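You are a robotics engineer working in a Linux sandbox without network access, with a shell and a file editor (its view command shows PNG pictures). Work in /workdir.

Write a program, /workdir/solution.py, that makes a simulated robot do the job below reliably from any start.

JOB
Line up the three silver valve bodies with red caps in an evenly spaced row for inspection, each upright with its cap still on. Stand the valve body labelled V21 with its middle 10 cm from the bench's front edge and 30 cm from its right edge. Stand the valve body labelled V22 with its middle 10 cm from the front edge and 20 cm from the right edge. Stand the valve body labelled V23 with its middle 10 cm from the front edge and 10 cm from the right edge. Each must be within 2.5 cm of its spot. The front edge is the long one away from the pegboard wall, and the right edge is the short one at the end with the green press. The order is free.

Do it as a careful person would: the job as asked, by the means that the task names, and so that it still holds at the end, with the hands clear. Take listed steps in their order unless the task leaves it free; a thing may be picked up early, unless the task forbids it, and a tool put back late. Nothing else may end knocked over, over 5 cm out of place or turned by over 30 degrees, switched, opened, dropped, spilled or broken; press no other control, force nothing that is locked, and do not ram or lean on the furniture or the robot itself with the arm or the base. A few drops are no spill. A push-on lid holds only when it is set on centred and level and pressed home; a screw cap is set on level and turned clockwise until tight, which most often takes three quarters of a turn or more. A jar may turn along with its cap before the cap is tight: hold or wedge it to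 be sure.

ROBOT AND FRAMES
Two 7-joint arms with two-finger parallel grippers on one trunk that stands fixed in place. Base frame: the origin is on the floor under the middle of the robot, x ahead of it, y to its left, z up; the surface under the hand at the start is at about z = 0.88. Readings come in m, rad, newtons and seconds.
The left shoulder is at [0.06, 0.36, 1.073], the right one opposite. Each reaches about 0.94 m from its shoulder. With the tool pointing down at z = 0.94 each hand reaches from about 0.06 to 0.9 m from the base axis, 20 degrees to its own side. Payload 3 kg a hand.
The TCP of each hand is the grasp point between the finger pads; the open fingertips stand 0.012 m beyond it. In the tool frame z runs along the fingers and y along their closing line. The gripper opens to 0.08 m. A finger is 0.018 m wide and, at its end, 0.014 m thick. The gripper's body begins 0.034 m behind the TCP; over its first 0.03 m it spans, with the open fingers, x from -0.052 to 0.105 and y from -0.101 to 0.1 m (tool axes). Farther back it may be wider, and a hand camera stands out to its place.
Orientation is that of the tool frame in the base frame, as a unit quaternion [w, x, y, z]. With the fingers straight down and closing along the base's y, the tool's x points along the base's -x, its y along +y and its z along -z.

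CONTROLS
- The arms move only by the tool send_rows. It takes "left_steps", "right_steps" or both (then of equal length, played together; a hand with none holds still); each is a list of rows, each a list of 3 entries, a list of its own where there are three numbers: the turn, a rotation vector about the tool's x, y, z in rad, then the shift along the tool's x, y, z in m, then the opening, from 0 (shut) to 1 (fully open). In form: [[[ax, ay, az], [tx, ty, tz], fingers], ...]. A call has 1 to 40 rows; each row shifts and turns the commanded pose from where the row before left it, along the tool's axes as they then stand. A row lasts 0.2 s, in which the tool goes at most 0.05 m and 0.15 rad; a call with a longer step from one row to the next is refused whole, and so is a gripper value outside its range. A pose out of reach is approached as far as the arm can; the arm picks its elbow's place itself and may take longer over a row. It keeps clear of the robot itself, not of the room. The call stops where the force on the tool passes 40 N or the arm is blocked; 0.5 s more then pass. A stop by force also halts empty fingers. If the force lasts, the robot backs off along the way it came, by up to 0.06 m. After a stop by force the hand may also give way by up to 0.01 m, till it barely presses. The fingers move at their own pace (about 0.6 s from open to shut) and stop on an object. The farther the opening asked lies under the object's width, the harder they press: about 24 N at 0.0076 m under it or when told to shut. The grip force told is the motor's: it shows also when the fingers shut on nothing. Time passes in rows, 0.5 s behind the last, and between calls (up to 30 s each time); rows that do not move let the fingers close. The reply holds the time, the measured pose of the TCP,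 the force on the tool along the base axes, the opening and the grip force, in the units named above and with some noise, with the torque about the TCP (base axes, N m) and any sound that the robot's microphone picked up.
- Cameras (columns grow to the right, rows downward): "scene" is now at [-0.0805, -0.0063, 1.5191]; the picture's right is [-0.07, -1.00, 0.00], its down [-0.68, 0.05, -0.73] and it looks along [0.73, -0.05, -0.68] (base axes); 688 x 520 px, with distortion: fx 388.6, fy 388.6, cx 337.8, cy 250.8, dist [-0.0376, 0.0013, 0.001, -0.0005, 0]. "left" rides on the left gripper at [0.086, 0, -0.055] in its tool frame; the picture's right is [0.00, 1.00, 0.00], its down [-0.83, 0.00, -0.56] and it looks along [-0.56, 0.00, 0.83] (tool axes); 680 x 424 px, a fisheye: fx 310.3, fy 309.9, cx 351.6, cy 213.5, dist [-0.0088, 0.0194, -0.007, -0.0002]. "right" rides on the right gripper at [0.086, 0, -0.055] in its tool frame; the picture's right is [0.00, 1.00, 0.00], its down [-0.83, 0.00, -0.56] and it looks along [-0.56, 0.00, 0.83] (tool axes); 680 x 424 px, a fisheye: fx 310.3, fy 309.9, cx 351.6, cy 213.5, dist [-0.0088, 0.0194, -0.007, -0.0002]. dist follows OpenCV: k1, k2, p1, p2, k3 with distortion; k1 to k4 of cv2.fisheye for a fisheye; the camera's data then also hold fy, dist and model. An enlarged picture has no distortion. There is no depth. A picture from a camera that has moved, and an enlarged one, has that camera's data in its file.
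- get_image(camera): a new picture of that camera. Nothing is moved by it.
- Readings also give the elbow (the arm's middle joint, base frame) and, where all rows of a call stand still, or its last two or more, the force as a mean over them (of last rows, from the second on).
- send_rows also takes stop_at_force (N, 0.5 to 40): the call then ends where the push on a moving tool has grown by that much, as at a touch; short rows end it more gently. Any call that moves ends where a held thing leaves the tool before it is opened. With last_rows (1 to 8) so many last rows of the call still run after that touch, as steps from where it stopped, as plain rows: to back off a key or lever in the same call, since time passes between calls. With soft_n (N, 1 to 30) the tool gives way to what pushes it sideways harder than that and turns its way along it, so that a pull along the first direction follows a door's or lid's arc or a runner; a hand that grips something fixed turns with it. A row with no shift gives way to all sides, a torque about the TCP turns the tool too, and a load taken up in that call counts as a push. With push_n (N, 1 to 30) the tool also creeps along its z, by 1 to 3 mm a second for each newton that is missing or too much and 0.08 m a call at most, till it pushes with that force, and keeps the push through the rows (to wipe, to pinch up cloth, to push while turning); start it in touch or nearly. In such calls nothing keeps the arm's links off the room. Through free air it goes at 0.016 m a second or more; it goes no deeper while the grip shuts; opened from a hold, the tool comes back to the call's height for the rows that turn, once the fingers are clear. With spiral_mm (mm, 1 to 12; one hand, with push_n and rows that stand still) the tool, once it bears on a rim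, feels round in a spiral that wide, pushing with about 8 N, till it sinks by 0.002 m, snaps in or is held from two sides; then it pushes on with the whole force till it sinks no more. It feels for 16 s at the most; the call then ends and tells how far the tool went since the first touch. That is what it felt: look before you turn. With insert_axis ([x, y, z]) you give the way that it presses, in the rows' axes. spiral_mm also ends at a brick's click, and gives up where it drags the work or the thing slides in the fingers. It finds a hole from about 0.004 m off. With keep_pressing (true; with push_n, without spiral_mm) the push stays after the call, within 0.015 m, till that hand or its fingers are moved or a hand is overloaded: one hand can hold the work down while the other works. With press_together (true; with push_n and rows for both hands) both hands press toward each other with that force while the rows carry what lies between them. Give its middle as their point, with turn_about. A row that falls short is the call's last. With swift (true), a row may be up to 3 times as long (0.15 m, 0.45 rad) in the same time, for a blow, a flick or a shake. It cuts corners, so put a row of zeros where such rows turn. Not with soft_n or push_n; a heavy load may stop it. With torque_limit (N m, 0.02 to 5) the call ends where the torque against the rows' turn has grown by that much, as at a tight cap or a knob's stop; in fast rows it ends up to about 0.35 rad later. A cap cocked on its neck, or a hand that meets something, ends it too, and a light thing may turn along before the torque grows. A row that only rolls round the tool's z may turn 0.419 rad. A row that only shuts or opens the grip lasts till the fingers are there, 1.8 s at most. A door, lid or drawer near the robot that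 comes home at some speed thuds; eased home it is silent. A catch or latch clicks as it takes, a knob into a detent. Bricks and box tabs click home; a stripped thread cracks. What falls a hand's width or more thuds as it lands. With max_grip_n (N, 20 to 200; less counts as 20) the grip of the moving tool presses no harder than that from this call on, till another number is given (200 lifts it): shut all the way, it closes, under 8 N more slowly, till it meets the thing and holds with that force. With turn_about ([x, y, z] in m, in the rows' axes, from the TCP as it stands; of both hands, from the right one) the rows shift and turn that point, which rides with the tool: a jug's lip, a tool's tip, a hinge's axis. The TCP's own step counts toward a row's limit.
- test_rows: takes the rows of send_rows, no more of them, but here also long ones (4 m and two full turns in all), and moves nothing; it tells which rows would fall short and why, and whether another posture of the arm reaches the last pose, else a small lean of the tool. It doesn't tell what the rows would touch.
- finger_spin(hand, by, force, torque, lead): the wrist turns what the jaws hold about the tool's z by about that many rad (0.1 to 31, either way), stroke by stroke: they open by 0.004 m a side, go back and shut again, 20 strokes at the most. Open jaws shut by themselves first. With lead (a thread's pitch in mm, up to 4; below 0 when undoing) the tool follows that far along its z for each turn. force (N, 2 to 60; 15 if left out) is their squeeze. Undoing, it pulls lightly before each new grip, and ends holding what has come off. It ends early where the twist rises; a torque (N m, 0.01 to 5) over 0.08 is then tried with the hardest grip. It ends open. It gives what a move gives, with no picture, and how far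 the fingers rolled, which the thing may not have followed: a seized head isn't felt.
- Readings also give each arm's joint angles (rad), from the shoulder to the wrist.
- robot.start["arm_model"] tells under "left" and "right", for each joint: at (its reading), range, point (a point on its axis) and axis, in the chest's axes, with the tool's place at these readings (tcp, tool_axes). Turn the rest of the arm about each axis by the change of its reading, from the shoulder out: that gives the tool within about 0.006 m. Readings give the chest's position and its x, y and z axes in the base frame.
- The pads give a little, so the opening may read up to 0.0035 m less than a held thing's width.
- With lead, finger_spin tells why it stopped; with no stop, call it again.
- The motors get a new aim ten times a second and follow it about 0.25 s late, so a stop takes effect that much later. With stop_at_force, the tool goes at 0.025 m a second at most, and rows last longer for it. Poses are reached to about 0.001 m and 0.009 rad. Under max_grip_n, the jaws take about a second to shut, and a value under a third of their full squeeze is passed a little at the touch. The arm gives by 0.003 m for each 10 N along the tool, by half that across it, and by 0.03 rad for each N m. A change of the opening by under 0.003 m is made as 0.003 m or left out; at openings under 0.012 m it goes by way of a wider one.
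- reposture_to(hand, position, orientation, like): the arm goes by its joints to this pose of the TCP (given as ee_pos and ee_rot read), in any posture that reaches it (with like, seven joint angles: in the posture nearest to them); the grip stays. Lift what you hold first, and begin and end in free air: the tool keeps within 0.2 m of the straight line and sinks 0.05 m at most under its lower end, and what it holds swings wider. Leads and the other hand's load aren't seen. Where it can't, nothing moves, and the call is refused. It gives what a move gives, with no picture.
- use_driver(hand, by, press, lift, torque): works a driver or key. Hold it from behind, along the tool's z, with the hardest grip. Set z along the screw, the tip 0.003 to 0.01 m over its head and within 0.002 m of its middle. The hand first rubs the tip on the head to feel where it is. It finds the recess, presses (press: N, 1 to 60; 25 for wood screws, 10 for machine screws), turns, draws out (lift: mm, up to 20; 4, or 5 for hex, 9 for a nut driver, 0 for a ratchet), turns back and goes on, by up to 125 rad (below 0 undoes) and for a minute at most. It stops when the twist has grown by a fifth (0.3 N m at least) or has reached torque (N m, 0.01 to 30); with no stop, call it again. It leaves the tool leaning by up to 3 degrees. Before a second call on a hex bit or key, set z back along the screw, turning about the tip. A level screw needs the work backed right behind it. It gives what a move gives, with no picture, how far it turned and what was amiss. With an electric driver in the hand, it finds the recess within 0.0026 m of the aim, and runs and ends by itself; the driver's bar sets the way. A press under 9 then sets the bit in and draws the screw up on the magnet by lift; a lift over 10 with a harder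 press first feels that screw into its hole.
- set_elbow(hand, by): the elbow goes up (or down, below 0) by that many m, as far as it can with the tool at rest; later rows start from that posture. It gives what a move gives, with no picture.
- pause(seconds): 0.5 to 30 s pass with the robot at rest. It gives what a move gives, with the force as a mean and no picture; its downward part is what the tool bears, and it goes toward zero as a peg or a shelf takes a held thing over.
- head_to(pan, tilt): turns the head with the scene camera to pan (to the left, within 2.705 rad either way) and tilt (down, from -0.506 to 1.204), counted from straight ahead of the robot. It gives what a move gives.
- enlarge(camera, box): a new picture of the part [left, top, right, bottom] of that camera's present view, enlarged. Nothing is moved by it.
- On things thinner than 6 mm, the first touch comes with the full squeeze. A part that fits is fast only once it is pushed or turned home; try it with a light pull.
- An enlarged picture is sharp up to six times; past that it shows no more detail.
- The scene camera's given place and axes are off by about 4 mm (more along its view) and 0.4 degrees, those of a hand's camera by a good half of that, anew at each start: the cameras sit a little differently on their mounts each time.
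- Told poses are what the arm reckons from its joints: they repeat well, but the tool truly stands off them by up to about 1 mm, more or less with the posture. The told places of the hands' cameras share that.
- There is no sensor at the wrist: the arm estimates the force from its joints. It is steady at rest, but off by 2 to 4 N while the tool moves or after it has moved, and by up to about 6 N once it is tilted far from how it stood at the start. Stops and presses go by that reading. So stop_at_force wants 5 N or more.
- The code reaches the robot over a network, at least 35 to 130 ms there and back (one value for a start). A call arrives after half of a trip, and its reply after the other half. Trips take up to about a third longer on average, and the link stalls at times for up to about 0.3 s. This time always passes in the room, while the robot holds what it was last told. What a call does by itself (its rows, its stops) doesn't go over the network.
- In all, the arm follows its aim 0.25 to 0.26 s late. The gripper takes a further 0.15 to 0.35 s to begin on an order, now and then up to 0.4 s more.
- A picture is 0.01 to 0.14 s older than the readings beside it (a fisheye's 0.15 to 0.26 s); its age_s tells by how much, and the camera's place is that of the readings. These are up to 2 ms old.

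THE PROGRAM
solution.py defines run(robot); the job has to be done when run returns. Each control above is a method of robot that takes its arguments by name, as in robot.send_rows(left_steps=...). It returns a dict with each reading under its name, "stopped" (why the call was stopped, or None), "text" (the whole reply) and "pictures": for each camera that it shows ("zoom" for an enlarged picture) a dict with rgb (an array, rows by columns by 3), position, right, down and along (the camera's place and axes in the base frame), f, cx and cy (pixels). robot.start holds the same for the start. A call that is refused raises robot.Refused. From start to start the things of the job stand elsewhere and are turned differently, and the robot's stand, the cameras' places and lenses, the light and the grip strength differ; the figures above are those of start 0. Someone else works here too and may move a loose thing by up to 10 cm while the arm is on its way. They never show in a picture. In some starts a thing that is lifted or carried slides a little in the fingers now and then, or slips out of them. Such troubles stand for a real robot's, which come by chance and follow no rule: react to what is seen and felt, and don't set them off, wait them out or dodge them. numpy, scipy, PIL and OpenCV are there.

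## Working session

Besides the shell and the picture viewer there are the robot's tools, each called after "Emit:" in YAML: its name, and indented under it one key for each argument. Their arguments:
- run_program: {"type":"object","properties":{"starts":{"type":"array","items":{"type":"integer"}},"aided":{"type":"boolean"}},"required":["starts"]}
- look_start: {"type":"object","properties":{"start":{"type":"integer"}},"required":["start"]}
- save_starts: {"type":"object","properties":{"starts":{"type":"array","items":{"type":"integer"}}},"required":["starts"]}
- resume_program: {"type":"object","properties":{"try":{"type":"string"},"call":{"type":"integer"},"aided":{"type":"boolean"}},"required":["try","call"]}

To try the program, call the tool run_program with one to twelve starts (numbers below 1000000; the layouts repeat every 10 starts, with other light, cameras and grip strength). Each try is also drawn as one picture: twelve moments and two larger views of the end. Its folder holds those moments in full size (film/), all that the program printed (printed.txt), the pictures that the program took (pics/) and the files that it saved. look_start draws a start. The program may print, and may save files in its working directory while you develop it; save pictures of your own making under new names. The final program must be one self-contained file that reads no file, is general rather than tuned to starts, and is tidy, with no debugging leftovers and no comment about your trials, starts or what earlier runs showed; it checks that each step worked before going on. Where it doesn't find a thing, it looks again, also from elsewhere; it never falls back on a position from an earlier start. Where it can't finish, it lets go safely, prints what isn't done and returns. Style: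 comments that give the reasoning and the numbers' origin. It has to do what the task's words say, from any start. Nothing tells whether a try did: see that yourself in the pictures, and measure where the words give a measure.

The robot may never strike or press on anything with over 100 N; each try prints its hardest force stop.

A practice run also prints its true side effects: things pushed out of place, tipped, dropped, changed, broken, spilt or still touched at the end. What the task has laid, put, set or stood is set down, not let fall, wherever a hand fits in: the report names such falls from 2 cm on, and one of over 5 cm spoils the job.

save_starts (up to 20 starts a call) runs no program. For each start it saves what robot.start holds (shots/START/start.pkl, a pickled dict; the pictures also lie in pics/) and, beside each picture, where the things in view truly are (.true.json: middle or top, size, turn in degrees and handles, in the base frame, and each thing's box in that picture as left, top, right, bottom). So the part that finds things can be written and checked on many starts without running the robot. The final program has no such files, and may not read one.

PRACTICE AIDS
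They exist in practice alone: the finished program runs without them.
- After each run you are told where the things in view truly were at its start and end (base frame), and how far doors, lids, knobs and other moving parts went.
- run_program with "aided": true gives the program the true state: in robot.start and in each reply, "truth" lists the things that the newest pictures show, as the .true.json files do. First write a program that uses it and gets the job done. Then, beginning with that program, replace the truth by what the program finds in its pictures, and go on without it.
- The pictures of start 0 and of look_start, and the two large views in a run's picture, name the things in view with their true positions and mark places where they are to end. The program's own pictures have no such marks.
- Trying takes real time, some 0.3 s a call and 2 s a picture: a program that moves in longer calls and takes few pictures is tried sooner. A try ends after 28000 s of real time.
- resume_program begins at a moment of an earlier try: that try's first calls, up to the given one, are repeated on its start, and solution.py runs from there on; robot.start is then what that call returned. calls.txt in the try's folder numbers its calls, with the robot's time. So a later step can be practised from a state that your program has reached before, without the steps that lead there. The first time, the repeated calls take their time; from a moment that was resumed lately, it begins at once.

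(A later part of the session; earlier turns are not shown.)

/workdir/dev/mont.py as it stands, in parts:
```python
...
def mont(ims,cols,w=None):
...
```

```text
truly, parts that move: press ram slides from 0 (shut) to 26 (open) mm: 0 at the start, 0 to 0 on the way, 0 at the end; press lever turns from 0 (shut) to 105 (open) degrees: -0 at the start, -0 to -0 on the way, -0 at the end; bronze bush slides from 0 (shut) to 10 (open) mm: 0 at the start, 0 to 0 on the way, 0 at the end; vent button slides from 0 (shut) to 3 (open) mm: -0 at the start, -0 to -0 on the way, -0 at the end; test button slides from 0 (shut) to 3 (open) mm: -0 at the start, -0 to -0 on the way, -0 at the end; pressure regulator knob turns from 0 (shut) to 270 (open) degrees: 0 at the start, 0 to 0 on the way, 0 at the end; tester power switch turns from -25 (shut) to 25 (open) degrees: -25 at the start, -25 to -25 on the way, -25 at the end; top tool cabinet drawer slides from 0 (shut) to 475 (open) mm: 0 at the start, 0 to 0 on the way, 0 at the end
 -0.07, 0.972, -0.976] []
go left [0.674 0.18  0.926] err [ 0.2  0.4 -0.8] 0.0 None F [-1.2, -1.2, 1.6] op 0.0801 0.1 t 71.3 [0.14, 0.443, 0.157, 1.854, -0.089, 0.848, -0.965] []
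   TRUTH down [('disp', [0.46, 0.035, 0.916], -135.0, 0), ('disp', [0.674, 0.18, 0.916], -165.0, 0), ('disp', [0.319, -0.106, 0.916], -135.0, 0), ('stem', [0.6, -0.1, 0.895], -127.0, 0)]
grip 0.0378 38.3 [-1.8, -1.1, 1.1] None
go left [0.674 0.18  1.016] err [-0.4 -0.3 -0.4] 0.003 None F [2.5, 1.3, -3.7] op 0.0378 38.6 t 75.0 [0.131, 0.328, 0.173, 1.78, -0.065, 1.037, -0.981] []
   TRUTH held [('disp', [0.46, 0.035, 0.916], -135.0, 0), ('disp', [0.674, 0.179, 1.006], -165.0, 0), ('disp', [0.319, -0.106, 0.916], -135.0, 0), ('stem', [0.6, -0.1, 0.895], -127.0, 0)]
go left [ 0.389 -0.035  1.016] err [-0.6  0.9 -1.1] 0.01 None F [0.6, 1.1, -1.9] op 0.0378 38.6 t 79.4 [0.447, -0.038, 0.428, 2.264, 0.019, 0.916, 0.068] []
   TRUTH held2 [('disp', [0.46, 0.035, 0.916], -135.0, 0), ('disp', [0.389, -0.035, 1.005], -136.0, 0), ('disp', [0.319, -0.106, 0.916], -135.0, 0), ('stem', [0.536, -0.157, 0.895], -141.0, 0), ('stem', [0.6, -0.1, 0.895], -127.0, 0)]
go left [ 0.389 -0.035  0.922] err [0.4 0.3 3.4] 0.0 stopped in row 10 (left hand): the force on the tool changed by as much as was asked; the commanded pose now lies on the row's line, as far along as the tool got F [0.4, 3.0, -0.7] op 0.0378 38.7 t 84.1 [0.454, 0.131, 0.421, 2.334, -0.084, 0.691, 0.141] [('stopped in row 10 (left hand)', "the force on the tool changed by as much as was asked; the commanded pose now lies on the row's line, as far along as the tool got")]
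grip 0.0794 0.0 [-0.2, 1.7, 2.3] None
go left [ 0.389 -0.035  1.06 ] err [-0.3  0.2  0.2] 0.0 None F [-0.7, 0.5, 0.5] op 0.0794 0.1 t 87.6 [0.443, -0.096, 0.424, 2.201, 0.044, 1.028, 0.054] []
go left [ 0.408 -0.054  1.109] err [ 0.2 -0.6 -1. ] 0.004 None F [-0.8, 0.7, -1.3] op 0.0794 0.0 t 89.4 [0.494, 0.342, 0.436, 1.506, -0.065, 1.843, 0.157] []
   TRUTH row [('disp', [0.46, 0.035, 0.916], -135.0, 0), ('disp', [0.39, -0.035, 0.916], -135.0, 0), ('disp', [0.319, -0.106, 0.916], -135.0, 0), ('stem', [0.536, -0.157, 0.895], -141.0, 0), ('stem', [0.6, -0.1, 0.895], -127.0, 0)]
go left [0.35 0.55 1.25] err [-0.9 -0.2  2.8] 0.005 None F [2.2, 0.5, 1.2] op 0.0794 0.0 t 94.3 [-0.068, -0.707, -0.339, 2.208, -0.22, 1.607, -0.339] []
   TRUTH end [('disp', [0.46, 0.035, 0.916], -135.0, 0), ('disp', [0.39, -0.035, 0.916], -135.0, 0), ('disp', [0.319, -0.106, 0.916], -135.0, 0)]

start 4: the program ran to its end; ended at 87 s after 58 calls; force stops 0; side effects: none; picture: runs/004_start4/film.png
truly, at the start (base frame, m): dispensing valve body middle [0.549, 0.031, 0.916], turned -115.0 degrees; workbench top top [1.188, 0.438, 0.88], turned -135.0 degrees; dispensing valve body middle [0.606, 0.201, 0.916], turned -165.0 degrees; dispensing valve body middle [0.648, 0.087, 0.916], turned -135.0 degrees; press ram middle [0.619, -0.272, 1.043], slid to 0.0 (shut 0.0, open 0.026); dust cap middle [0.606, 0.2, 0.948], turned -165.0 degrees; bronze bush middle [0.468, -0.136, 0.912], slid to 0.0 (shut 0.0, open 0.01); press lever middle [0.621, -0.352, 1.164], turned to -0.0 degrees (shut 0.0, open 105.0); bronze bush middle [0.532, -0.079, 0.912], slid to 0.0 (shut 0.0, open 0.01); stem guide block middle [0.468, -0.136, 0.895], turned -141.0 degrees; stem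 guide block middle [0.532, -0.079, 0.895], turned -127.0 degrees; dust cap middle [0.549, 0.03, 0.948], turned -115.0 degrees; dust cap middle [0.648, 0.087, 0.948], turned -135.0 degrees; vent button middle [0.754, -0.159, 0.932], slid to -0.0 (shut 0.0, open 0.003); test button middle [0.799, -0.113, 0.932], slid to -0.0 (shut 0.0, open 0.003); pressure regulator knob middle [0.881, -0.106, 1.094], turned to 0.0 degrees (shut 0.0, open 270.0)
truly, at the end (base frame, m): dispensing valve body middle [0.495, 0.07, 0.916], turned -135.0 degrees; workbench top top [1.188, 0.438, 0.88], turned -135.0 degrees; dispensing valve body middle [0.424, -0.001, 0.916], turned -135.0 degrees; dispensing valve body middle [0.353, -0.07, 0.916], turned -135.0 degrees
truly, parts that move: press ram slides from 0 (shut) to 26 (open) mm: 0 at the start, 0 to 0 on the way, 0 at the end; bronze bush slides from 0 (shut) to 10 (open) mm: 0 at the start, 0 to 0 on the way, 0 at the end; press lever turns from 0 (shut) to 105 (open) degrees: -0 at the start, -0 to -0 on the way, -0 at the end; vent button slides from 0 (shut) to 3 (open) mm: -0 at the start, -0 to -0 on the way, -0 at the end; test button slides from 0 (shut) to 3 (open) mm: -0 at the start, -0 to -0 on the way, -0 at the end; pressure regulator knob turns from 0 (shut) to 270 (open) degrees: 0 at the start, 0 to 0 on the way, 0 at the end; tester power switch turns from -25 (shut) to 25 (open) degrees: -25 at the start, -25 to -25 on the way, -25 at the end; top tool cabinet drawer slides from 0 (shut) to 475 (open) mm: 0 at the start, 0 to 0 on the way, 0 at the end
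 0.0799 0.0 t 65.6 [0.188, 0.253, 0.096, 2.142, -0.042, 0.745, -0.998] []
   TRUTH down [('disp', [0.495, 0.07, 0.916], -135.0, 0), ('disp', [0.606, 0.201, 0.916], -165.0, 0), ('disp', [0.353, -0.07, 0.916], -135.0, 0), ('stem', [0.532, -0.079, 0.895], -127.0, 0), ('stem', [0.468, -0.136, 0.895], -141.0, 0)]
grip 0.0378 20.1 [1.3, -1.2, 0.4] None
go left [0.606 0.201 1.016] err [-0.1  0.5  0.1] 0.0 None F [1.5, 0.5, -3.6] op 0.0378 20.3 t 69.1 [0.182, 0.119, 0.105, 2.068, -0.021, 0.955, -1.014] []
   TRUTH held [('disp', [0.495, 0.07, 0.916], -135.0, 0), ('disp', [0.606, 0.201, 1.005], -165.0, 0), ('disp', [0.353, -0.07, 0.916], -135.0, 0), ('stem', [0.532, -0.079, 0.895], -127.0, 0), ('stem', [0.468, -0.136, 0.895], -141.0, 0)]
go left [ 0.424 -0.     1.016] err [1.  0.2 0.6] 0.005 None F [1.1, -0.4, -4.7] op 0.0378 20.4 t 72.7 [0.424, -0.044, 0.351, 2.269, 0.019, 0.909, -0.019] []
   TRUTH held2 [('disp', [0.495, 0.07, 0.916], -135.0, 0), ('disp', [0.426, -0.001, 1.006], -135.0, 0), ('disp', [0.353, -0.07, 0.916], -135.0, 0), ('stem', [0.532, -0.079, 0.895], -127.0, 0), ('stem', [0.468, -0.136, 0.895], -141.0, 0)]
go left [ 0.424 -0.     0.922] err [-1.   0.1  4. ] 0.003 stopped in row 10 (left hand): the force on the tool changed by as much as was asked; the commanded pose now lies on the row's line, as far along as the tool got F [2.1, 0.7, -2.9] op 0.0378 19.9 t 77.3 [0.431, 0.115, 0.349, 2.349, -0.063, 0.681, 0.044] [('stopped in row 10 (left hand)', "the force on the tool changed by as much as was asked; the commanded pose now lies on the row's line, as far along as the tool got")]
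grip 0.0799 0.2 [2.0, 0.4, -0.3] None
go left [ 0.424 -0.     1.06 ] err [-0.7 -0.1  0.6] 0.0 None F [0.6, -0.2, -1.7] op 0.0799 0.0 t 80.6 [0.421, -0.103, 0.351, 2.211, 0.042, 1.021, -0.033] []
go left [ 0.443 -0.019  1.109] err [ 0.8  0.3 -0.3] 0.003 None F [0.3, 2.7, 0.8] op 0.0799 0.1 t 82.2 [0.471, 0.326, 0.368, 1.515, -0.087, 1.843, 0.068] []
   TRUTH row [('disp', [0.495, 0.07, 0.916], -135.0, 0), ('disp', [0.424, -0.001, 0.916], -135.0, 0), ('disp', [0.353, -0.07, 0.916], -135.0, 0), ('stem', [0.532, -0.079, 0.895], -127.0, 0), ('stem', [0.468, -0.136, 0.895], -141.0, 0)]
go left [0.35 0.55 1.25] err [1.1 0.  0.9] 0.01 None F [1.6, -0.3, -0.9] op 0.0799 0.1 t 86.8 [-0.068, -0.695, -0.34, 2.203, -0.213, 1.609, -0.346] []
   TRUTH end [('disp', [0.495, 0.07, 0.916], -135.0, 0), ('disp', [0.424, -0.001, 0.916], -135.0, 0), ('disp', [0.353, -0.07, 0.916], -135.0, 0)]

start 5: the program ran to its end; ended at 93 s after 58 calls; force stops 0; side effects: none; picture: runs/004_start5/film.png
truly, at the start (base frame, m): dispensing valve body middle [0.661, -0.017, 0.916], turned -115.0 degrees; workbench top top [1.223, 0.403, 0.88], turned -135.0 degrees; dispensing valve body middle [0.718, 0.153, 0.916], turned -165.0 degrees; dispensing valve body middle [0.76, 0.04, 0.916], turned -135.0 degrees; press ram middle [0.654, -0.307, 1.043], slid to 0.0 (shut 0.0, open 0.026); press lever middle [0.656, -0.388, 1.164], turned to -0.0 degrees (shut 0.0, open 105.0); dust cap middle [0.718, 0.152, 0.948], turned -165.0 degrees; bronze bush middle [0.58, -0.184, 0.912], slid to 0.0 (shut 0.0, open 0.01); stem guide block middle [0.58, -0.184, 0.895], turned -141.0 degrees; bronze bush middle [0.643, -0.127, 0.912], slid to 0.0 (shut 0.0, open 0.01); stem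 guide block middle [0.643, -0.127, 0.895], turned -127.0 degrees; dust cap middle [0.661, -0.018, 0.948], turned -115.0 degrees; vent button middle [0.79, -0.194, 0.932], slid to -0.0 (shut 0.0, open 0.003); dust cap middle [0.76, 0.039, 0.948], turned -135.0 degrees; test button middle [0.835, -0.149, 0.932], slid to -0.0 (shut 0.0, open 0.003); pressure regulator knob middle [0.916, -0.141, 1.094], turned to 0.0 degrees (shut 0.0, open 270.0)
truly, at the end (base frame, m): dispensing valve body middle [0.529, 0.036, 0.916], turned -135.0 degrees; workbench top top [1.223, 0.403, 0.88], turned -135.0 degrees; dispensing valve body middle [0.719, 0.155, 0.916], turned -165.0 degrees; dispensing valve body middle [0.624, -0.014, 0.916], turned -136.0 degrees
truly, parts that move: press ram slides from 0 (shut) to 26 (open) mm: 0 at the start, 0 to 0 on the way, 0 at the end; press lever turns from 0 (shut) to 105 (open) degrees: -0 at the start, -0 to -0 on the way, -0 at the end; bronze bush slides from 0 (shut) to 10 (open) mm: 0 at the start, 0 to 0 on the way, 0 at the end; vent button slides from 0 (shut) to 3 (open) mm: -0 at the start, -0 to -0 on the way, -0 at the end; test button slides from 0 (shut) to 3 (open) mm: -0 at the start, -0 to -0 on the way, -0 at the end; pressure regulator knob turns from 0 (shut) to 270 (open) degrees: 0 at the start, 0 to 0 on the way, 0 at the end; tester power switch turns from -25 (shut) to 25 (open) degrees: -25 at the start, -25 to -25 on the way, -25 at the end; top tool cabinet drawer slides from 0 (shut) to 475 (open) mm: 0 at the start, 0 to 0 on the way, 0 at the end
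0.985] err [-0.2  0.   0.3] 0.01 None F [0.1, -1.2, -0.9] op 0.08 0.0 t 68.6 [0.079, 0.525, 0.279, 1.573, -0.169, 1.065, -0.911] []
go left [0.718 0.153 0.926] err [ 0.5  0.4 -0.8] 0.003 None F [0.5, 0.7, 1.2] op 0.08 0.1 t 71.6 [0.084, 0.599, 0.265, 1.616, -0.19, 0.949, -0.897] []
   TRUTH down [('disp', [0.529, 0.036, 0.916], -135.0, 0), ('disp', [0.718, 0.153, 0.916], -165.0, 0), ('disp', [0.624, -0.014, 0.916], -136.0, 0), ('stem', [0.643, -0.127, 0.895], -127.0, 0)]
grip 0.0378 20.8 [0.9, 0.2, 1.0] None
go left [0.718 0.153 1.016] err [  0.    0.2 -35.9] 0.003 stopped in row 5 (left hand): the held thing left the tool; the commanded pose is now the measured one F [0.8, 0.1, -2.4] op 0.0293 0.1 t 74.6 [0.077, 0.531, 0.279, 1.578, -0.168, 1.052, -0.909] [('stopped in row 5 (left hand)', 'the held thing left the tool; the commanded pose is now the measured one')]
   TRUTH held [('disp', [0.529, 0.036, 0.916], -135.0, 0), ('disp', [0.719, 0.155, 0.916], -165.0, 0), ('disp', [0.624, -0.014, 0.916], -136.0, 0), ('stem', [0.643, -0.127, 0.895], -127.0, 0)]
go left [ 0.459 -0.035  1.016] err [ 0.4 -0.1 -1. ] 0.004 None F [0.6, 0.3, 0.3] op 0.0293 0.0 t 78.7 [0.372, 0.112, 0.421, 2.089, -0.061, 0.953, 0.038] []
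   TRUTH held2 [('disp', [0.529, 0.036, 0.916], -135.0, 0), ('disp', [0.719, 0.155, 0.916], -165.0, 0), ('disp', [0.624, -0.014, 0.916], -136.0, 0), ('stem', [0.58, -0.184, 0.895], -141.0, 0), ('stem', [0.643, -0.127, 0.895], -127.0, 0)]
go left [ 0.459 -0.035  0.922] err [-0.2 -0.8  0.4] 0.0 None F [0.5, -0.9, 0.5] op 0.0293 0.1 t 83.0 [0.393, 0.264, 0.394, 2.162, -0.154, 0.742, 0.101] []
grip 0.08 0.1 [0.5, -0.8, 0.3] None
go left [ 0.459 -0.035  1.06 ] err [ 0.5  0.2 -0.1] 0.0 None F [0.2, -1.4, -1.0] op 0.08 0.0 t 86.2 [0.367, 0.059, 0.422, 2.032, -0.031, 1.058, 0.016] []
go left [ 0.478 -0.054  1.109] err [-0.6 -0.7  0.1] 0.006 None F [0.0, 1.8, -1.0] op 0.08 0.2 t 87.9 [0.49, 0.527, 0.414, 1.23, -0.152, 1.941, 0.105] []
   TRUTH row [('disp', [0.529, 0.036, 0.916], -135.0, 0), ('disp', [0.719, 0.155, 0.916], -165.0, 0), ('disp', [0.624, -0.014, 0.916], -136.0, 0), ('stem', [0.58, -0.184, 0.895], -141.0, 0), ('stem', [0.643, -0.127, 0.895], -127.0, 0)]
go left [0.35 0.55 1.25] err [-0.5 -0.5  3.7] 0.008 None F [0.0, -1.3, -0.3] op 0.08 0.1 t 93.0 [-0.113, -0.688, -0.307, 2.201, -0.197, 1.613, -0.363] []
   TRUTH end [('disp', [0.529, 0.036, 0.916], -135.0, 0), ('disp', [0.719, 0.155, 0.916], -165.0, 0), ('disp', [0.624, -0.014, 0.916], -136.0, 0)]

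start 6: the program ran to its end; ended at 88 s after 58 calls; force stops 0; side effects: none; picture: runs/004_start6/film.png
truly, at the start (base frame, m): dispensing valve body middle [0.579, -0.07, 0.916], turned -115.0 degrees; workbench top top [1.153, 0.403, 0.88], turned -135.0 degrees; dispensing valve body middle [0.636, 0.1, 0.916], turned -165.0 degrees; dispensing valve body middle [0.678, -0.014, 0.916], turned -135.0 degrees; bronze bush middle [0.499, -0.237, 0.912], slid to 0.0 (shut 0.0, open 0.01); press ram middle [0.583, -0.307, 1.043], slid to 0.0 (shut 0.0, open 0.026); stem guide block middle [0.499, -0.237, 0.895], turned -141.0 degrees; bronze bush middle [0.562, -0.18, 0.912], slid to 0.0 (shut 0.0, open 0.01); dust cap middle [0.58, -0.071, 0.948], turned -115.0 degrees; stem guide block middle [0.562, -0.18, 0.895], turned -127.0 degrees; press lever middle [0.586, -0.388, 1.164], turned to -0.0 degrees (shut 0.0, open 105.0); dust cap middle [0.636, 0.099, 0.948], turned -165.0 degrees; vent button middle [0.719, -0.194, 0.932], slid to -0.0 (shut 0.0, open 0.003); dust cap middle [0.679, -0.014, 0.948], turned -135.0 degrees; test button middle [0.764, -0.149, 0.932], slid to -0.0 (shut 0.0, open 0.003); hex key middle [0.795, 0.096, 0.881], turned -130.0 degrees
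truly, at the end (base frame, m): dispensing valve body middle [0.46, 0.035, 0.916], turned -134.0 degrees; workbench top top [1.153, 0.403, 0.88], turned -135.0 degrees; dispensing valve body middle [0.389, -0.036, 0.916], turned -135.0 degrees; dispensing valve body middle [0.318, -0.107, 0.916], turned -135.0 degrees; press lever middle [0.586, -0.388, 1.164], turned to -0.0 degrees (shut 0.0, open 105.0)
truly, parts that move: bronze bush slides from 0 (shut) to 10 (open) mm: 0 at the start, 0 to 0 on the way, 0 at the end; press ram slides from 0 (shut) to 26 (open) mm: 0 at the start, 0 to 0 on the way, 0 at the end; press lever turns from 0 (shut) to 105 (open) degrees: -0 at the start, -0 to -0 on the way, -0 at the end; vent button slides from 0 (shut) to 3 (open) mm: -0 at the start, -0 to -0 on the way, -0 at the end; test button slides from 0 (shut) to 3 (open) mm: -0 at the start, -0 to -0 on the way, -0 at the end; clamp pad slides from 0 (shut) to 3 (open) mm: -0 at the start, -0 to -0 on the way, -0 at the end; tester power switch turns from -25 (shut) to 25 (open) degrees: -25 at the start, -25 to -25 on the way, -25 at the end; pressure regulator knob turns from 0 (shut) to 270 (open) degrees: 0 at the start, 0 to 0 on the way, 0 at the end
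[]
go left [0.636 0.1   0.926] err [ 0.9  0.2 -0.3] 0.002 None F [-0.5, -0.2, -1.0] op 0.0796 0.0 t 66.7 [0.195, 0.431, 0.248, 1.883, -0.134, 0.845, -0.798] []
   TRUTH down [('disp', [0.46, 0.035, 0.916], -134.0, 0), ('disp', [0.636, 0.1, 0.916], -165.0, 0), ('disp', [0.318, -0.107, 0.916], -135.0, 0), ('stem', [0.562, -0.18, 0.895], -127.0, 0)]
grip 0.0378 18.3 [-0.7, -0.1, -1.0] None
go left [0.636 0.1   1.016] err [-0.7 -0.6  0.4] 0.003 None F [-0.9, -0.3, -5.3] op 0.0378 18.8 t 70.1 [0.182, 0.309, 0.269, 1.812, -0.093, 1.033, -0.822] []
   TRUTH held [('disp', [0.46, 0.035, 0.916], -134.0, 0), ('disp', [0.636, 0.1, 1.006], -165.0, 0), ('disp', [0.318, -0.107, 0.916], -135.0, 0), ('stem', [0.562, -0.18, 0.895], -127.0, 0)]
go left [ 0.389 -0.035  1.016] err [ 0.5  1.5 -1. ] 0.01 None F [0.1, -0.3, -4.2] op 0.0378 17.6 t 73.7 [0.421, -0.038, 0.452, 2.262, 0.019, 0.916, 0.066] []
   TRUTH held2 [('disp', [0.46, 0.035, 0.916], -134.0, 0), ('disp', [0.39, -0.034, 1.005], -136.0, 0), ('disp', [0.318, -0.107, 0.916], -135.0, 0), ('stem', [0.562, -0.18, 0.895], -127.0, 0), ('stem', [0.499, -0.237, 0.895], -141.0, 0)]
go left [ 0.389 -0.035  0.922] err [-0.1 -1.5  3.9] 0.009 stopped in row 10 (left hand): the force on the tool changed by as much as was asked; the commanded pose now lies on the row's line, as far along as the tool got F [-0.8, -1.1, -2.8] op 0.0378 18.2 t 78.4 [0.431, 0.134, 0.445, 2.33, -0.093, 0.695, 0.159] [('stopped in row 10 (left hand)', "the force on the tool changed by as much as was asked; the commanded pose now lies on the row's line, as far along as the tool got")]
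grip 0.08 0.1 [0.2, -1.1, -1.0] None
go left [ 0.389 -0.035  1.06 ] err [-0.3 -0.1  0.3] 0.003 None F [-0.6, -0.4, -0.4] op 0.08 0.1 t 81.8 [0.419, -0.096, 0.449, 2.199, 0.049, 1.03, 0.054] []
go left [ 0.408 -0.054  1.109] err [-0.2 -0.1 -0.1] 0.002 None F [-1.9, -1.9, -2.0] op 0.08 0.1 t 83.4 [0.475, 0.342, 0.461, 1.51, -0.072, 1.843, 0.164] []
   TRUTH row [('disp', [0.46, 0.035, 0.916], -134.0, 0), ('disp', [0.389, -0.036, 0.916], -135.0, 0), ('disp', [0.318, -0.107, 0.916], -135.0, 0), ('stem', [0.562, -0.18, 0.895], -127.0, 0), ('stem', [0.499, -0.237, 0.895], -141.0, 0)]
go left [0.35 0.55 1.25] err [-1.3  0.1  0. ] 0.005 None F [1.5, -1.2, -1.4] op 0.08 0.0 t 88.4 [-0.087, -0.705, -0.33, 2.218, -0.209, 1.599, -0.347] []
   TRUTH end [('disp', [0.46, 0.035, 0.916], -134.0, 0), ('disp', [0.389, -0.036, 0.916], -135.0, 0), ('disp', [0.318, -0.107, 0.916], -135.0, 0)]

start 7: the program ran to its end; ended at 86 s after 58 calls; force stops 0; side effects: none; picture: runs/004_start7/film.png
truly, at the start (base frame, m): dispensing valve body middle [0.516, -0.092, 0.916], turned -115.0 degrees; workbench top top [1.153, 0.403, 0.88], turned -135.0 degrees; dispensing valve body middle [0.573, 0.079, 0.916], turned -165.0 degrees; dispensing valve body middle [0.615, -0.035, 0.916], turned -135.0 degrees; dust cap middle [0.573, 0.078, 0.948], turned -165.0 degrees; press ram middle [0.583, -0.307, 1.043], slid to 0.0 (shut 0.0, open 0.026); press lever middle [0.586, -0.388, 1.164], turned to -0.0 degrees (shut 0.0, open 105.0); dust cap middle [0.615, -0.035, 0.948], turned -135.0 degrees; dust cap middle [0.516, -0.092, 0.948], turned -115.0 degrees; bronze bush middle [0.499, -0.201, 0.912], slid to 0.0 (shut 0.0, open 0.01); bronze bush middle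 [0.435, -0.258, 0.912], slid to 0.0 (shut 0.0, open 0.01); stem guide block middle [0.499, -0.201, 0.895], turned -127.0 degrees; stem guide block middle [0.435, -0.258, 0.895], turned -141.0 degrees; vent button middle [0.719, -0.194, 0.932], slid to -0.0 (shut 0.0, open 0.003); hex key middle [0.795, 0.096, 0.881], turned -130.0 degrees; test button middle [0.764, -0.149, 0.932], slid to -0.0 (shut 0.0, open 0.003)
truly, at the end (base frame, m): dispensing valve body middle [0.459, 0.035, 0.916], turned -135.0 degrees; workbench top top [1.153, 0.403, 0.88], turned -135.0 degrees; dispensing valve body middle [0.39, -0.035, 0.916], turned -135.0 degrees; dispensing valve body middle [0.319, -0.107, 0.916], turned -135.0 degrees; press lever middle [0.586, -0.388, 1.164], turned to -0.0 degrees (shut 0.0, open 105.0)
truly, parts that move: press ram slides from 0 (shut) to 26 (open) mm: 0 at the start, 0 to 0 on the way, 0 at the end; press lever turns from 0 (shut) to 105 (open) degrees: -0 at the start, -0 to -0 on the way, -0 at the end; bronze bush slides from 0 (shut) to 10 (open) mm: 0 at the start, 0 to 0 on the way, 0 at the end; vent button slides from 0 (shut) to 3 (open) mm: -0 at the start, -0 to -0 on the way, -0 at the end; test button slides from 0 (shut) to 3 (open) mm: -0 at the start, -0 to -0 on the way, -0 at the end; tester power switch turns from -25 (shut) to 25 (open) degrees: -25 at the start, -25 to -25 on the way, -25 at the end; pressure regulator knob turns from 0 (shut) to 270 (open) degrees: 0 at the start, 0 to 0 on the way, 0 at the end; clamp pad slides from 0 (shut) to 3 (open) mm: -0 at the start, -0 to -0 on the way, -0 at the end
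] 0.0 None F [0.6, -0.8, 2.6] op 0.0792 0.0 t 65.7 [0.34, 0.298, 0.166, 2.075, -0.073, 0.775, -0.757] []
   TRUTH down [('disp', [0.459, 0.035, 0.916], -135.0, 0), ('disp', [0.573, 0.079, 0.916], -165.0, 0), ('disp', [0.319, -0.107, 0.916], -135.0, 0), ('stem', [0.499, -0.201, 0.895], -127.0, 0), ('stem', [0.435, -0.258, 0.895], -141.0, 0)]
grip 0.0379 27.7 [0.8, -1.7, 2.0] None
go left [0.573 0.079 1.016] err [-0.7 -0.1 -0.5] 0.003 None F [1.5, -0.6, -3.7] op 0.0379 27.8 t 69.1 [0.33, 0.168, 0.182, 2.005, -0.04, 0.976, -0.778] []
   TRUTH held [('disp', [0.459, 0.035, 0.916], -135.0, 0), ('disp', [0.573, 0.079, 1.004], -165.0, 0), ('disp', [0.319, -0.107, 0.916], -135.0, 0), ('stem', [0.499, -0.201, 0.895], -127.0, 0)]
go left [ 0.389 -0.035  1.016] err [ 0.2  0.6 -0.1] 0.009 None F [2.1, -0.3, -2.3] op 0.0379 27.5 t 71.9 [0.522, -0.042, 0.353, 2.269, 0.017, 0.902, 0.077] []
   TRUTH held2 [('disp', [0.459, 0.035, 0.916], -135.0, 0), ('disp', [0.39, -0.035, 1.005], -135.0, 1), ('disp', [0.319, -0.107, 0.916], -135.0, 0), ('stem', [0.499, -0.201, 0.895], -127.0, 0), ('stem', [0.435, -0.258, 0.895], -141.0, 0)]
go left [ 0.389 -0.035  0.922] err [-0.2  0.6  4.8] 0.003 stopped in row 10 (left hand): the force on the tool changed by as much as was asked; the commanded pose now lies on the row's line, as far along as the tool got F [-0.5, -1.5, -1.7] op 0.0379 28.0 t 76.5 [0.525, 0.119, 0.349, 2.344, -0.066, 0.679, 0.134] [('stopped in row 10 (left hand)', "the force on the tool changed by as much as was asked; the commanded pose now lies on the row's line, as far along as the tool got")]
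grip 0.0797 0.1 [-0.4, -1.0, 1.1] None
go left [ 0.389 -0.035  1.06 ] err [ 0.1  0.5 -0.2] 0.0 None F [1.1, 1.1, 1.0] op 0.0797 0.2 t 79.7 [0.513, -0.098, 0.354, 2.208, 0.037, 1.018, 0.059] []
go left [ 0.408 -0.054  1.109] err [ 0.2 -0.7  0.4] 0.003 None F [0.0, 1.9, 0.2] op 0.0797 0.0 t 81.2 [0.552, 0.333, 0.365, 1.504, -0.045, 1.843, 0.145] []
   TRUTH row [('disp', [0.459, 0.035, 0.916], -135.0, 0), ('disp', [0.39, -0.035, 0.916], -135.0, 0), ('disp', [0.319, -0.107, 0.916], -135.0, 0), ('stem', [0.499, -0.201, 0.895], -127.0, 0), ('stem', [0.435, -0.258, 0.895], -141.0, 0)]
go left [0.35 0.55 1.25] err [ 0.5 -0.2  1.8] 0.008 None F [-0.4, -1.3, 0.8] op 0.0797 0.0 t 86.0 [0.009, -0.716, -0.384, 2.203, -0.251, 1.623, -0.305] []
   TRUTH end [('disp', [0.459, 0.035, 0.916], -135.0, 0), ('disp', [0.39, -0.035, 0.916], -135.0, 0), ('disp', [0.319, -0.107, 0.916], -135.0, 0)]

start 8: the program ran to its end; ended at 87 s after 58 calls; force stops 0; side effects: module tipped; module was dropped, not set down; picture: runs/004_start8/film.png
truly, at the start (base frame, m): dispensing valve body middle [0.509, 0.0, 0.916], turned -115.0 degrees; workbench top top [1.153, 0.403, 0.88], turned -135.0 degrees; dispensing valve body middle [0.566, 0.17, 0.916], turned -165.0 degrees; dispensing valve body middle [0.608, 0.056, 0.916], turned -135.0 degrees; press ram middle [0.583, -0.308, 1.043], slid to 0.0 (shut 0.0, open 0.026); dust cap middle [0.566, 0.169, 0.948], turned -165.0 degrees; bronze bush middle [0.429, -0.167, 0.912], slid to 0.0 (shut 0.0, open 0.01); stem guide block middle [0.429, -0.167, 0.895], turned -141.0 degrees; press lever middle [0.585, -0.388, 1.164], turned to -0.0 degrees (shut 0.0, open 105.0); bronze bush middle [0.492, -0.11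, 0.912], slid to 0.0 (shut 0.0, open 0.01); stem guide block middle [0.492, -0.11, 0.895], turned -127.0 degrees; dust cap middle [0.51, -0.001, 0.948], turned -115.0 degrees; dust cap middle [0.609, 0.056, 0.948], turned -135.0 degrees; ink pad middle [0.841, 0.431, 0.886], turned -135.0 degrees; vent button middle [0.719, -0.194, 0.932], slid to -0.0 (shut 0.0, open 0.003); hex key middle [0.795, 0.095, 0.881], turned -130.0 degrees
truly, at the end (base frame, m): dispensing valve body middle [0.461, 0.035, 0.916], turned -135.0 degrees; workbench top top [1.153, 0.403, 0.88], turned -135.0 degrees; dispensing valve body middle [0.532, 0.143, 0.899], turned 54.0 degrees; dispensing valve body middle [0.319, -0.106, 0.916], turned -135.0 degrees; press lever middle [0.585, -0.388, 1.164], turned to -0.0 degrees (shut 0.0, open 105.0)
truly, parts that move: press ram slides from 0 (shut) to 26 (open) mm: 0 at the start, 0 to 0 on the way, 0 at the end; bronze bush slides from 0 (shut) to 10 (open) mm: 0 at the start, 0 to 0 on the way, 0 at the end; press lever turns from 0 (shut) to 105 (open) degrees: -0 at the start, -0 to -0 on the way, -0 at the end; vent button slides from 0 (shut) to 3 (open) mm: -0 at the start, -0 to -0 on the way, -0 at the end; test button slides from 0 (shut) to 3 (open) mm: -0 at the start, -0 to -0 on the way, -0 at the end; tester power switch turns from -25 (shut) to 25 (open) degrees: -25 at the start, -25 to -25 on the way, -25 at the end; top tool cabinet drawer slides from 0 (shut) to 475 (open) mm: 0 at the start, 0 to 0 on the way, 0 at the end; pressure regulator knob turns from 0 (shut) to 270 (open) degrees: 0 at the start, 0 to 0 on the way, 0 at the end
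61, 0.087, 0.202, 2.197, -0.031, 0.86, -0.925] []
go left [0.566 0.17  0.926] err [-1.1 -0.5 -1.1] 0.0 None F [1.5, -1.4, 1.8] op 0.0797 0.0 t 65.8 [0.166, 0.187, 0.197, 2.246, -0.065, 0.714, -0.899] []
   TRUTH down [('disp', [0.461, 0.035, 0.916], -135.0, 0), ('disp', [0.566, 0.17, 0.916], -165.0, 0), ('disp', [0.319, -0.106, 0.916], -135.0, 0), ('stem', [0.492, -0.11, 0.895], -127.0, 0), ('stem', [0.429, -0.167, 0.895], -141.0, 0)]
grip 0.0378 36.6 [2.0, -1.8, 1.8] None
go left [0.566 0.17  1.016] err [ 0.4 -0.2 -0.9] 0.002 stopped in row 7 (left hand): the held thing left the tool; the commanded pose is now the measured one F [3.8, -2.1, -0.5] op 0.0291 0.0 t 69.3 [0.154, 0.042, 0.208, 2.173, -0.01, 0.925, -0.941] [('stopped in row 7 (left hand)', 'the held thing left the tool; the commanded pose is now the measured one')]
   TRUTH held [('disp', [0.461, 0.035, 0.916], -135.0, 0), ('disp', [0.532, 0.143, 0.899], 15.0, 91), ('disp', [0.319, -0.106, 0.916], -135.0, 0), ('stem', [0.492, -0.11, 0.895], -127.0, 0), ('stem', [0.429, -0.167, 0.895], -141.0, 0)]
go left [ 0.389 -0.035  1.016] err [ 0.3 -0.1  0. ] 0.005 None F [2.8, 0.1, -0.1] op 0.0291 0.1 t 72.7 [0.396, -0.037, 0.478, 2.258, 0.014, 0.916, 0.082] []
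   TRUTH held2 [('disp', [0.461, 0.035, 0.916], -135.0, 0), ('disp', [0.532, 0.143, 0.899], 54.0, 90), ('disp', [0.319, -0.106, 0.916], -135.0, 0), ('stem', [0.492, -0.11, 0.895], -127.0, 0), ('stem', [0.429, -0.167, 0.895], -141.0, 0)]
go left [ 0.389 -0.035  0.922] err [-0.7 -0.8  0.1] 0.002 None F [1.9, 0.0, 2.4] op 0.0291 0.0 t 77.2 [0.408, 0.141, 0.468, 2.337, -0.106, 0.682, 0.169] []
grip 0.08 0.1 [2.5, 0.0, 0.4] None
go left [ 0.389 -0.035  1.06 ] err [0.3 0.4 0.2] 0.0 None F [1.1, -2.4, -0.8] op 0.08 0.1 t 80.4 [0.394, -0.098, 0.471, 2.201, 0.051, 1.028, 0.052] []
go left [ 0.408 -0.054  1.109] err [-0.9  0.1  0.1] 0.006 None F [1.6, -2.5, -1.1] op 0.08 0.1 t 81.9 [0.456, 0.342, 0.483, 1.513, -0.077, 1.84, 0.166] []
   TRUTH row [('disp', [0.461, 0.035, 0.916], -135.0, 0), ('disp', [0.532, 0.143, 0.899], 54.0, 90), ('disp', [0.319, -0.106, 0.916], -135.0, 0), ('stem', [0.492, -0.11, 0.895], -127.0, 0), ('stem', [0.429, -0.167, 0.895], -141.0, 0)]
go left [0.35 0.55 1.25] err [-0.9 -0.1  0.1] 0.007 None F [1.8, -1.3, 0.5] op 0.08 0.0 t 86.8 [-0.106, -0.693, -0.314, 2.211, -0.201, 1.606, -0.353] []
   TRUTH end [('disp', [0.461, 0.035, 0.916], -135.0, 0), ('disp', [0.532, 0.143, 0.899], 54.0, 90), ('disp', [0.319, -0.106, 0.916], -135.0, 0)]
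```

```bash
cd /workdir; grep -c MOVED runs/004_start*/printed.txt; for s in 5 8; do echo == $s; grep -n -B2 -A1 "left the tool" runs/004_start$s/printed.txt | sed -e "s/\[[-0-9., ]*\] \[.*//" -e "s/('stem.*//" | cut -c1-230; done; echo; grep -h "0.922\] err" runs/004_start*/printed.txt | awk -F'err' '{print substr($2,1,19)}' | tr '\n' ' '; grep -h "stopped" runs/004_start*/printed.txt | grep -v "0.922\]" | cut -c1-160
```

```text
runs/004_start1/printed.txt:0
runs/004_start2/printed.txt:0
runs/004_start3/printed.txt:0
runs/004_start4/printed.txt:0
runs/004_start5/printed.txt:0
runs/004_start6/printed.txt:0
runs/004_start7/printed.txt:0
runs/004_start8/printed.txt:0
== 5
26-go left [0.76  0.04  1.016] err [ 0.3  0.6 -0.4] 0.002 None F [0.2, -0.6, -5.3] op 0.0378 20.3 t 47.9 
27-   TRUTH held [('disp', [0.529, 0.036, 0.916], -135.0, 0), ('disp', [0.718, 0.153, 0.916], -165.0, 0), ('disp', [0.761, 0.04, 1.005], -135.0, 0), 
28:go left [ 0.389 -0.106  1.016] err [2.031e+02 7.940e+01 1.000e-01] 0.005 stopped in row 10 (left hand): the held thing left the tool; the commanded pose is now the measured one F [1.4, -0.2, -0.6] op 0.0293 0.1 t 50.2 
29-   TRUTH held2 [('disp', [0.529, 0.036, 0.916], -135.0, 0), ('disp', [0.718, 0.153, 0.916], -165.0, 0), ('disp', [0.624, -0.014, 0.916], -136.0, 0), 
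--
36-   TRUTH down [('disp', [0.529, 0.036, 0.916], -135.0, 0), ('disp', [0.718, 0.153, 0.916], -165.0, 0), ('disp', [0.624, -0.014, 0.916], -136.0, 0), 
37-grip 0.0378 20.8 [0.9, 0.2, 1.0] None
38:go left [0.718 0.153 1.016] err [  0.    0.2 -35.9] 0.003 stopped in row 5 (left hand): the held thing left the tool; the commanded pose is now the measured one F [0.8, 0.1, -2.4] op 0.0293 0.1 t 74.6 
39-   TRUTH held [('disp', [0.529, 0.036, 0.916], -135.0, 0), ('disp', [0.719, 0.155, 0.916], -165.0, 0), ('disp', [0.624, -0.014, 0.916], -136.0, 0), 
== 8
36-   TRUTH down [('disp', [0.461, 0.035, 0.916], -135.0, 0), ('disp', [0.566, 0.17, 0.916], -165.0, 0), ('disp', [0.319, -0.106, 0.916], -135.0, 0), 
37-grip 0.0378 36.6 [2.0, -1.8, 1.8] None
38:go left [0.566 0.17  1.016] err [ 0.4 -0.2 -0.9] 0.002 stopped in row 7 (left hand): the held thing left the tool; the commanded pose is now the measured one F [3.8, -2.1, -0.5] op 0.0291 0.0 t 69.3 
39-   TRUTH held [('disp', [0.461, 0.035, 0.916], -135.0, 0), ('disp', [0.532, 0.143, 0.899], 15.0, 91), ('disp', [0.319, -0.106, 0.916], -135.0, 0), 

 [0.9 0.3 3.4] 0.00  [ 0.1 -0.2  4. ] 0  [ 0.4 -0.8  4.8] 0  [ 0.7 -0.7  8.4] 0  [ 0.5 -0.9  4.7] 0  [ 0.6 -0.4  3.8] 0  [ 0.6 -0.8  3.7] 0  [0.8 0.  3.1] 0.0   [0.4 0.3 3.4] 0.0   [-0.1 -0.2  3.9] 0  [-0.8  0.8  3.8] 0  [-1.   0.1  4. ] 0  [-0.2 -0.6  4.4] 0  [ 1.4  0.4 -0.2] 0  [-0.2 -0.8  0.4] 0  [-0.7  0.1  3.7] 0  [-0.  -0.8  3.4] 0  [-0.1 -1.5  3.9] 0  [-0.5 -1.   4. ] 0  [ 0.5 -0.8  3.9] 0  [-0.2  0.6  4.8] 0  [1.2 0.1 4.6] 0.00  [ 0.3 -0.3  3.3] 0  [-0.7 -0.8  0.1] 0 go left [ 0.389 -0.106  1.016] err [2.031e+02 7.940e+01 1.000e-01] 0.005 stopped in row 10 (left hand): the held thing left the tool; the commanded pose is now 
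go left [0.718 0.153 1.016] err [  0.    0.2 -35.9] 0.003 stopped in row 5 (left hand): the held thing left the tool; the commanded pose is now the measured one
go left [0.566 0.17  1.016] err [ 0.4 -0.2 -0.9] 0.002 stopped in row 7 (left hand): the held thing left the tool; the commanded pose is now the measured one F 
```

```bash
cd /workdir; cat > dev/v3.py <<'E'
import pickle,sys,cv2,numpy as np
sys.path.insert(0,'dev'); from mont import mont
ims=[]
for s in (1,5,8):
    L=pickle.load(open(f'runs/004_start{s}/log.pkl','rb'))
    ims+=[l[1]['rgb'][:,:,::-1] for l in L if l[0]=='row']
cv2.imwrite('dev/a.png',mont([ims[i] for i in (0,2,4,1,3,5)],3,1700))
E
python3 dev/v3.py
```

```text
(no output)
```

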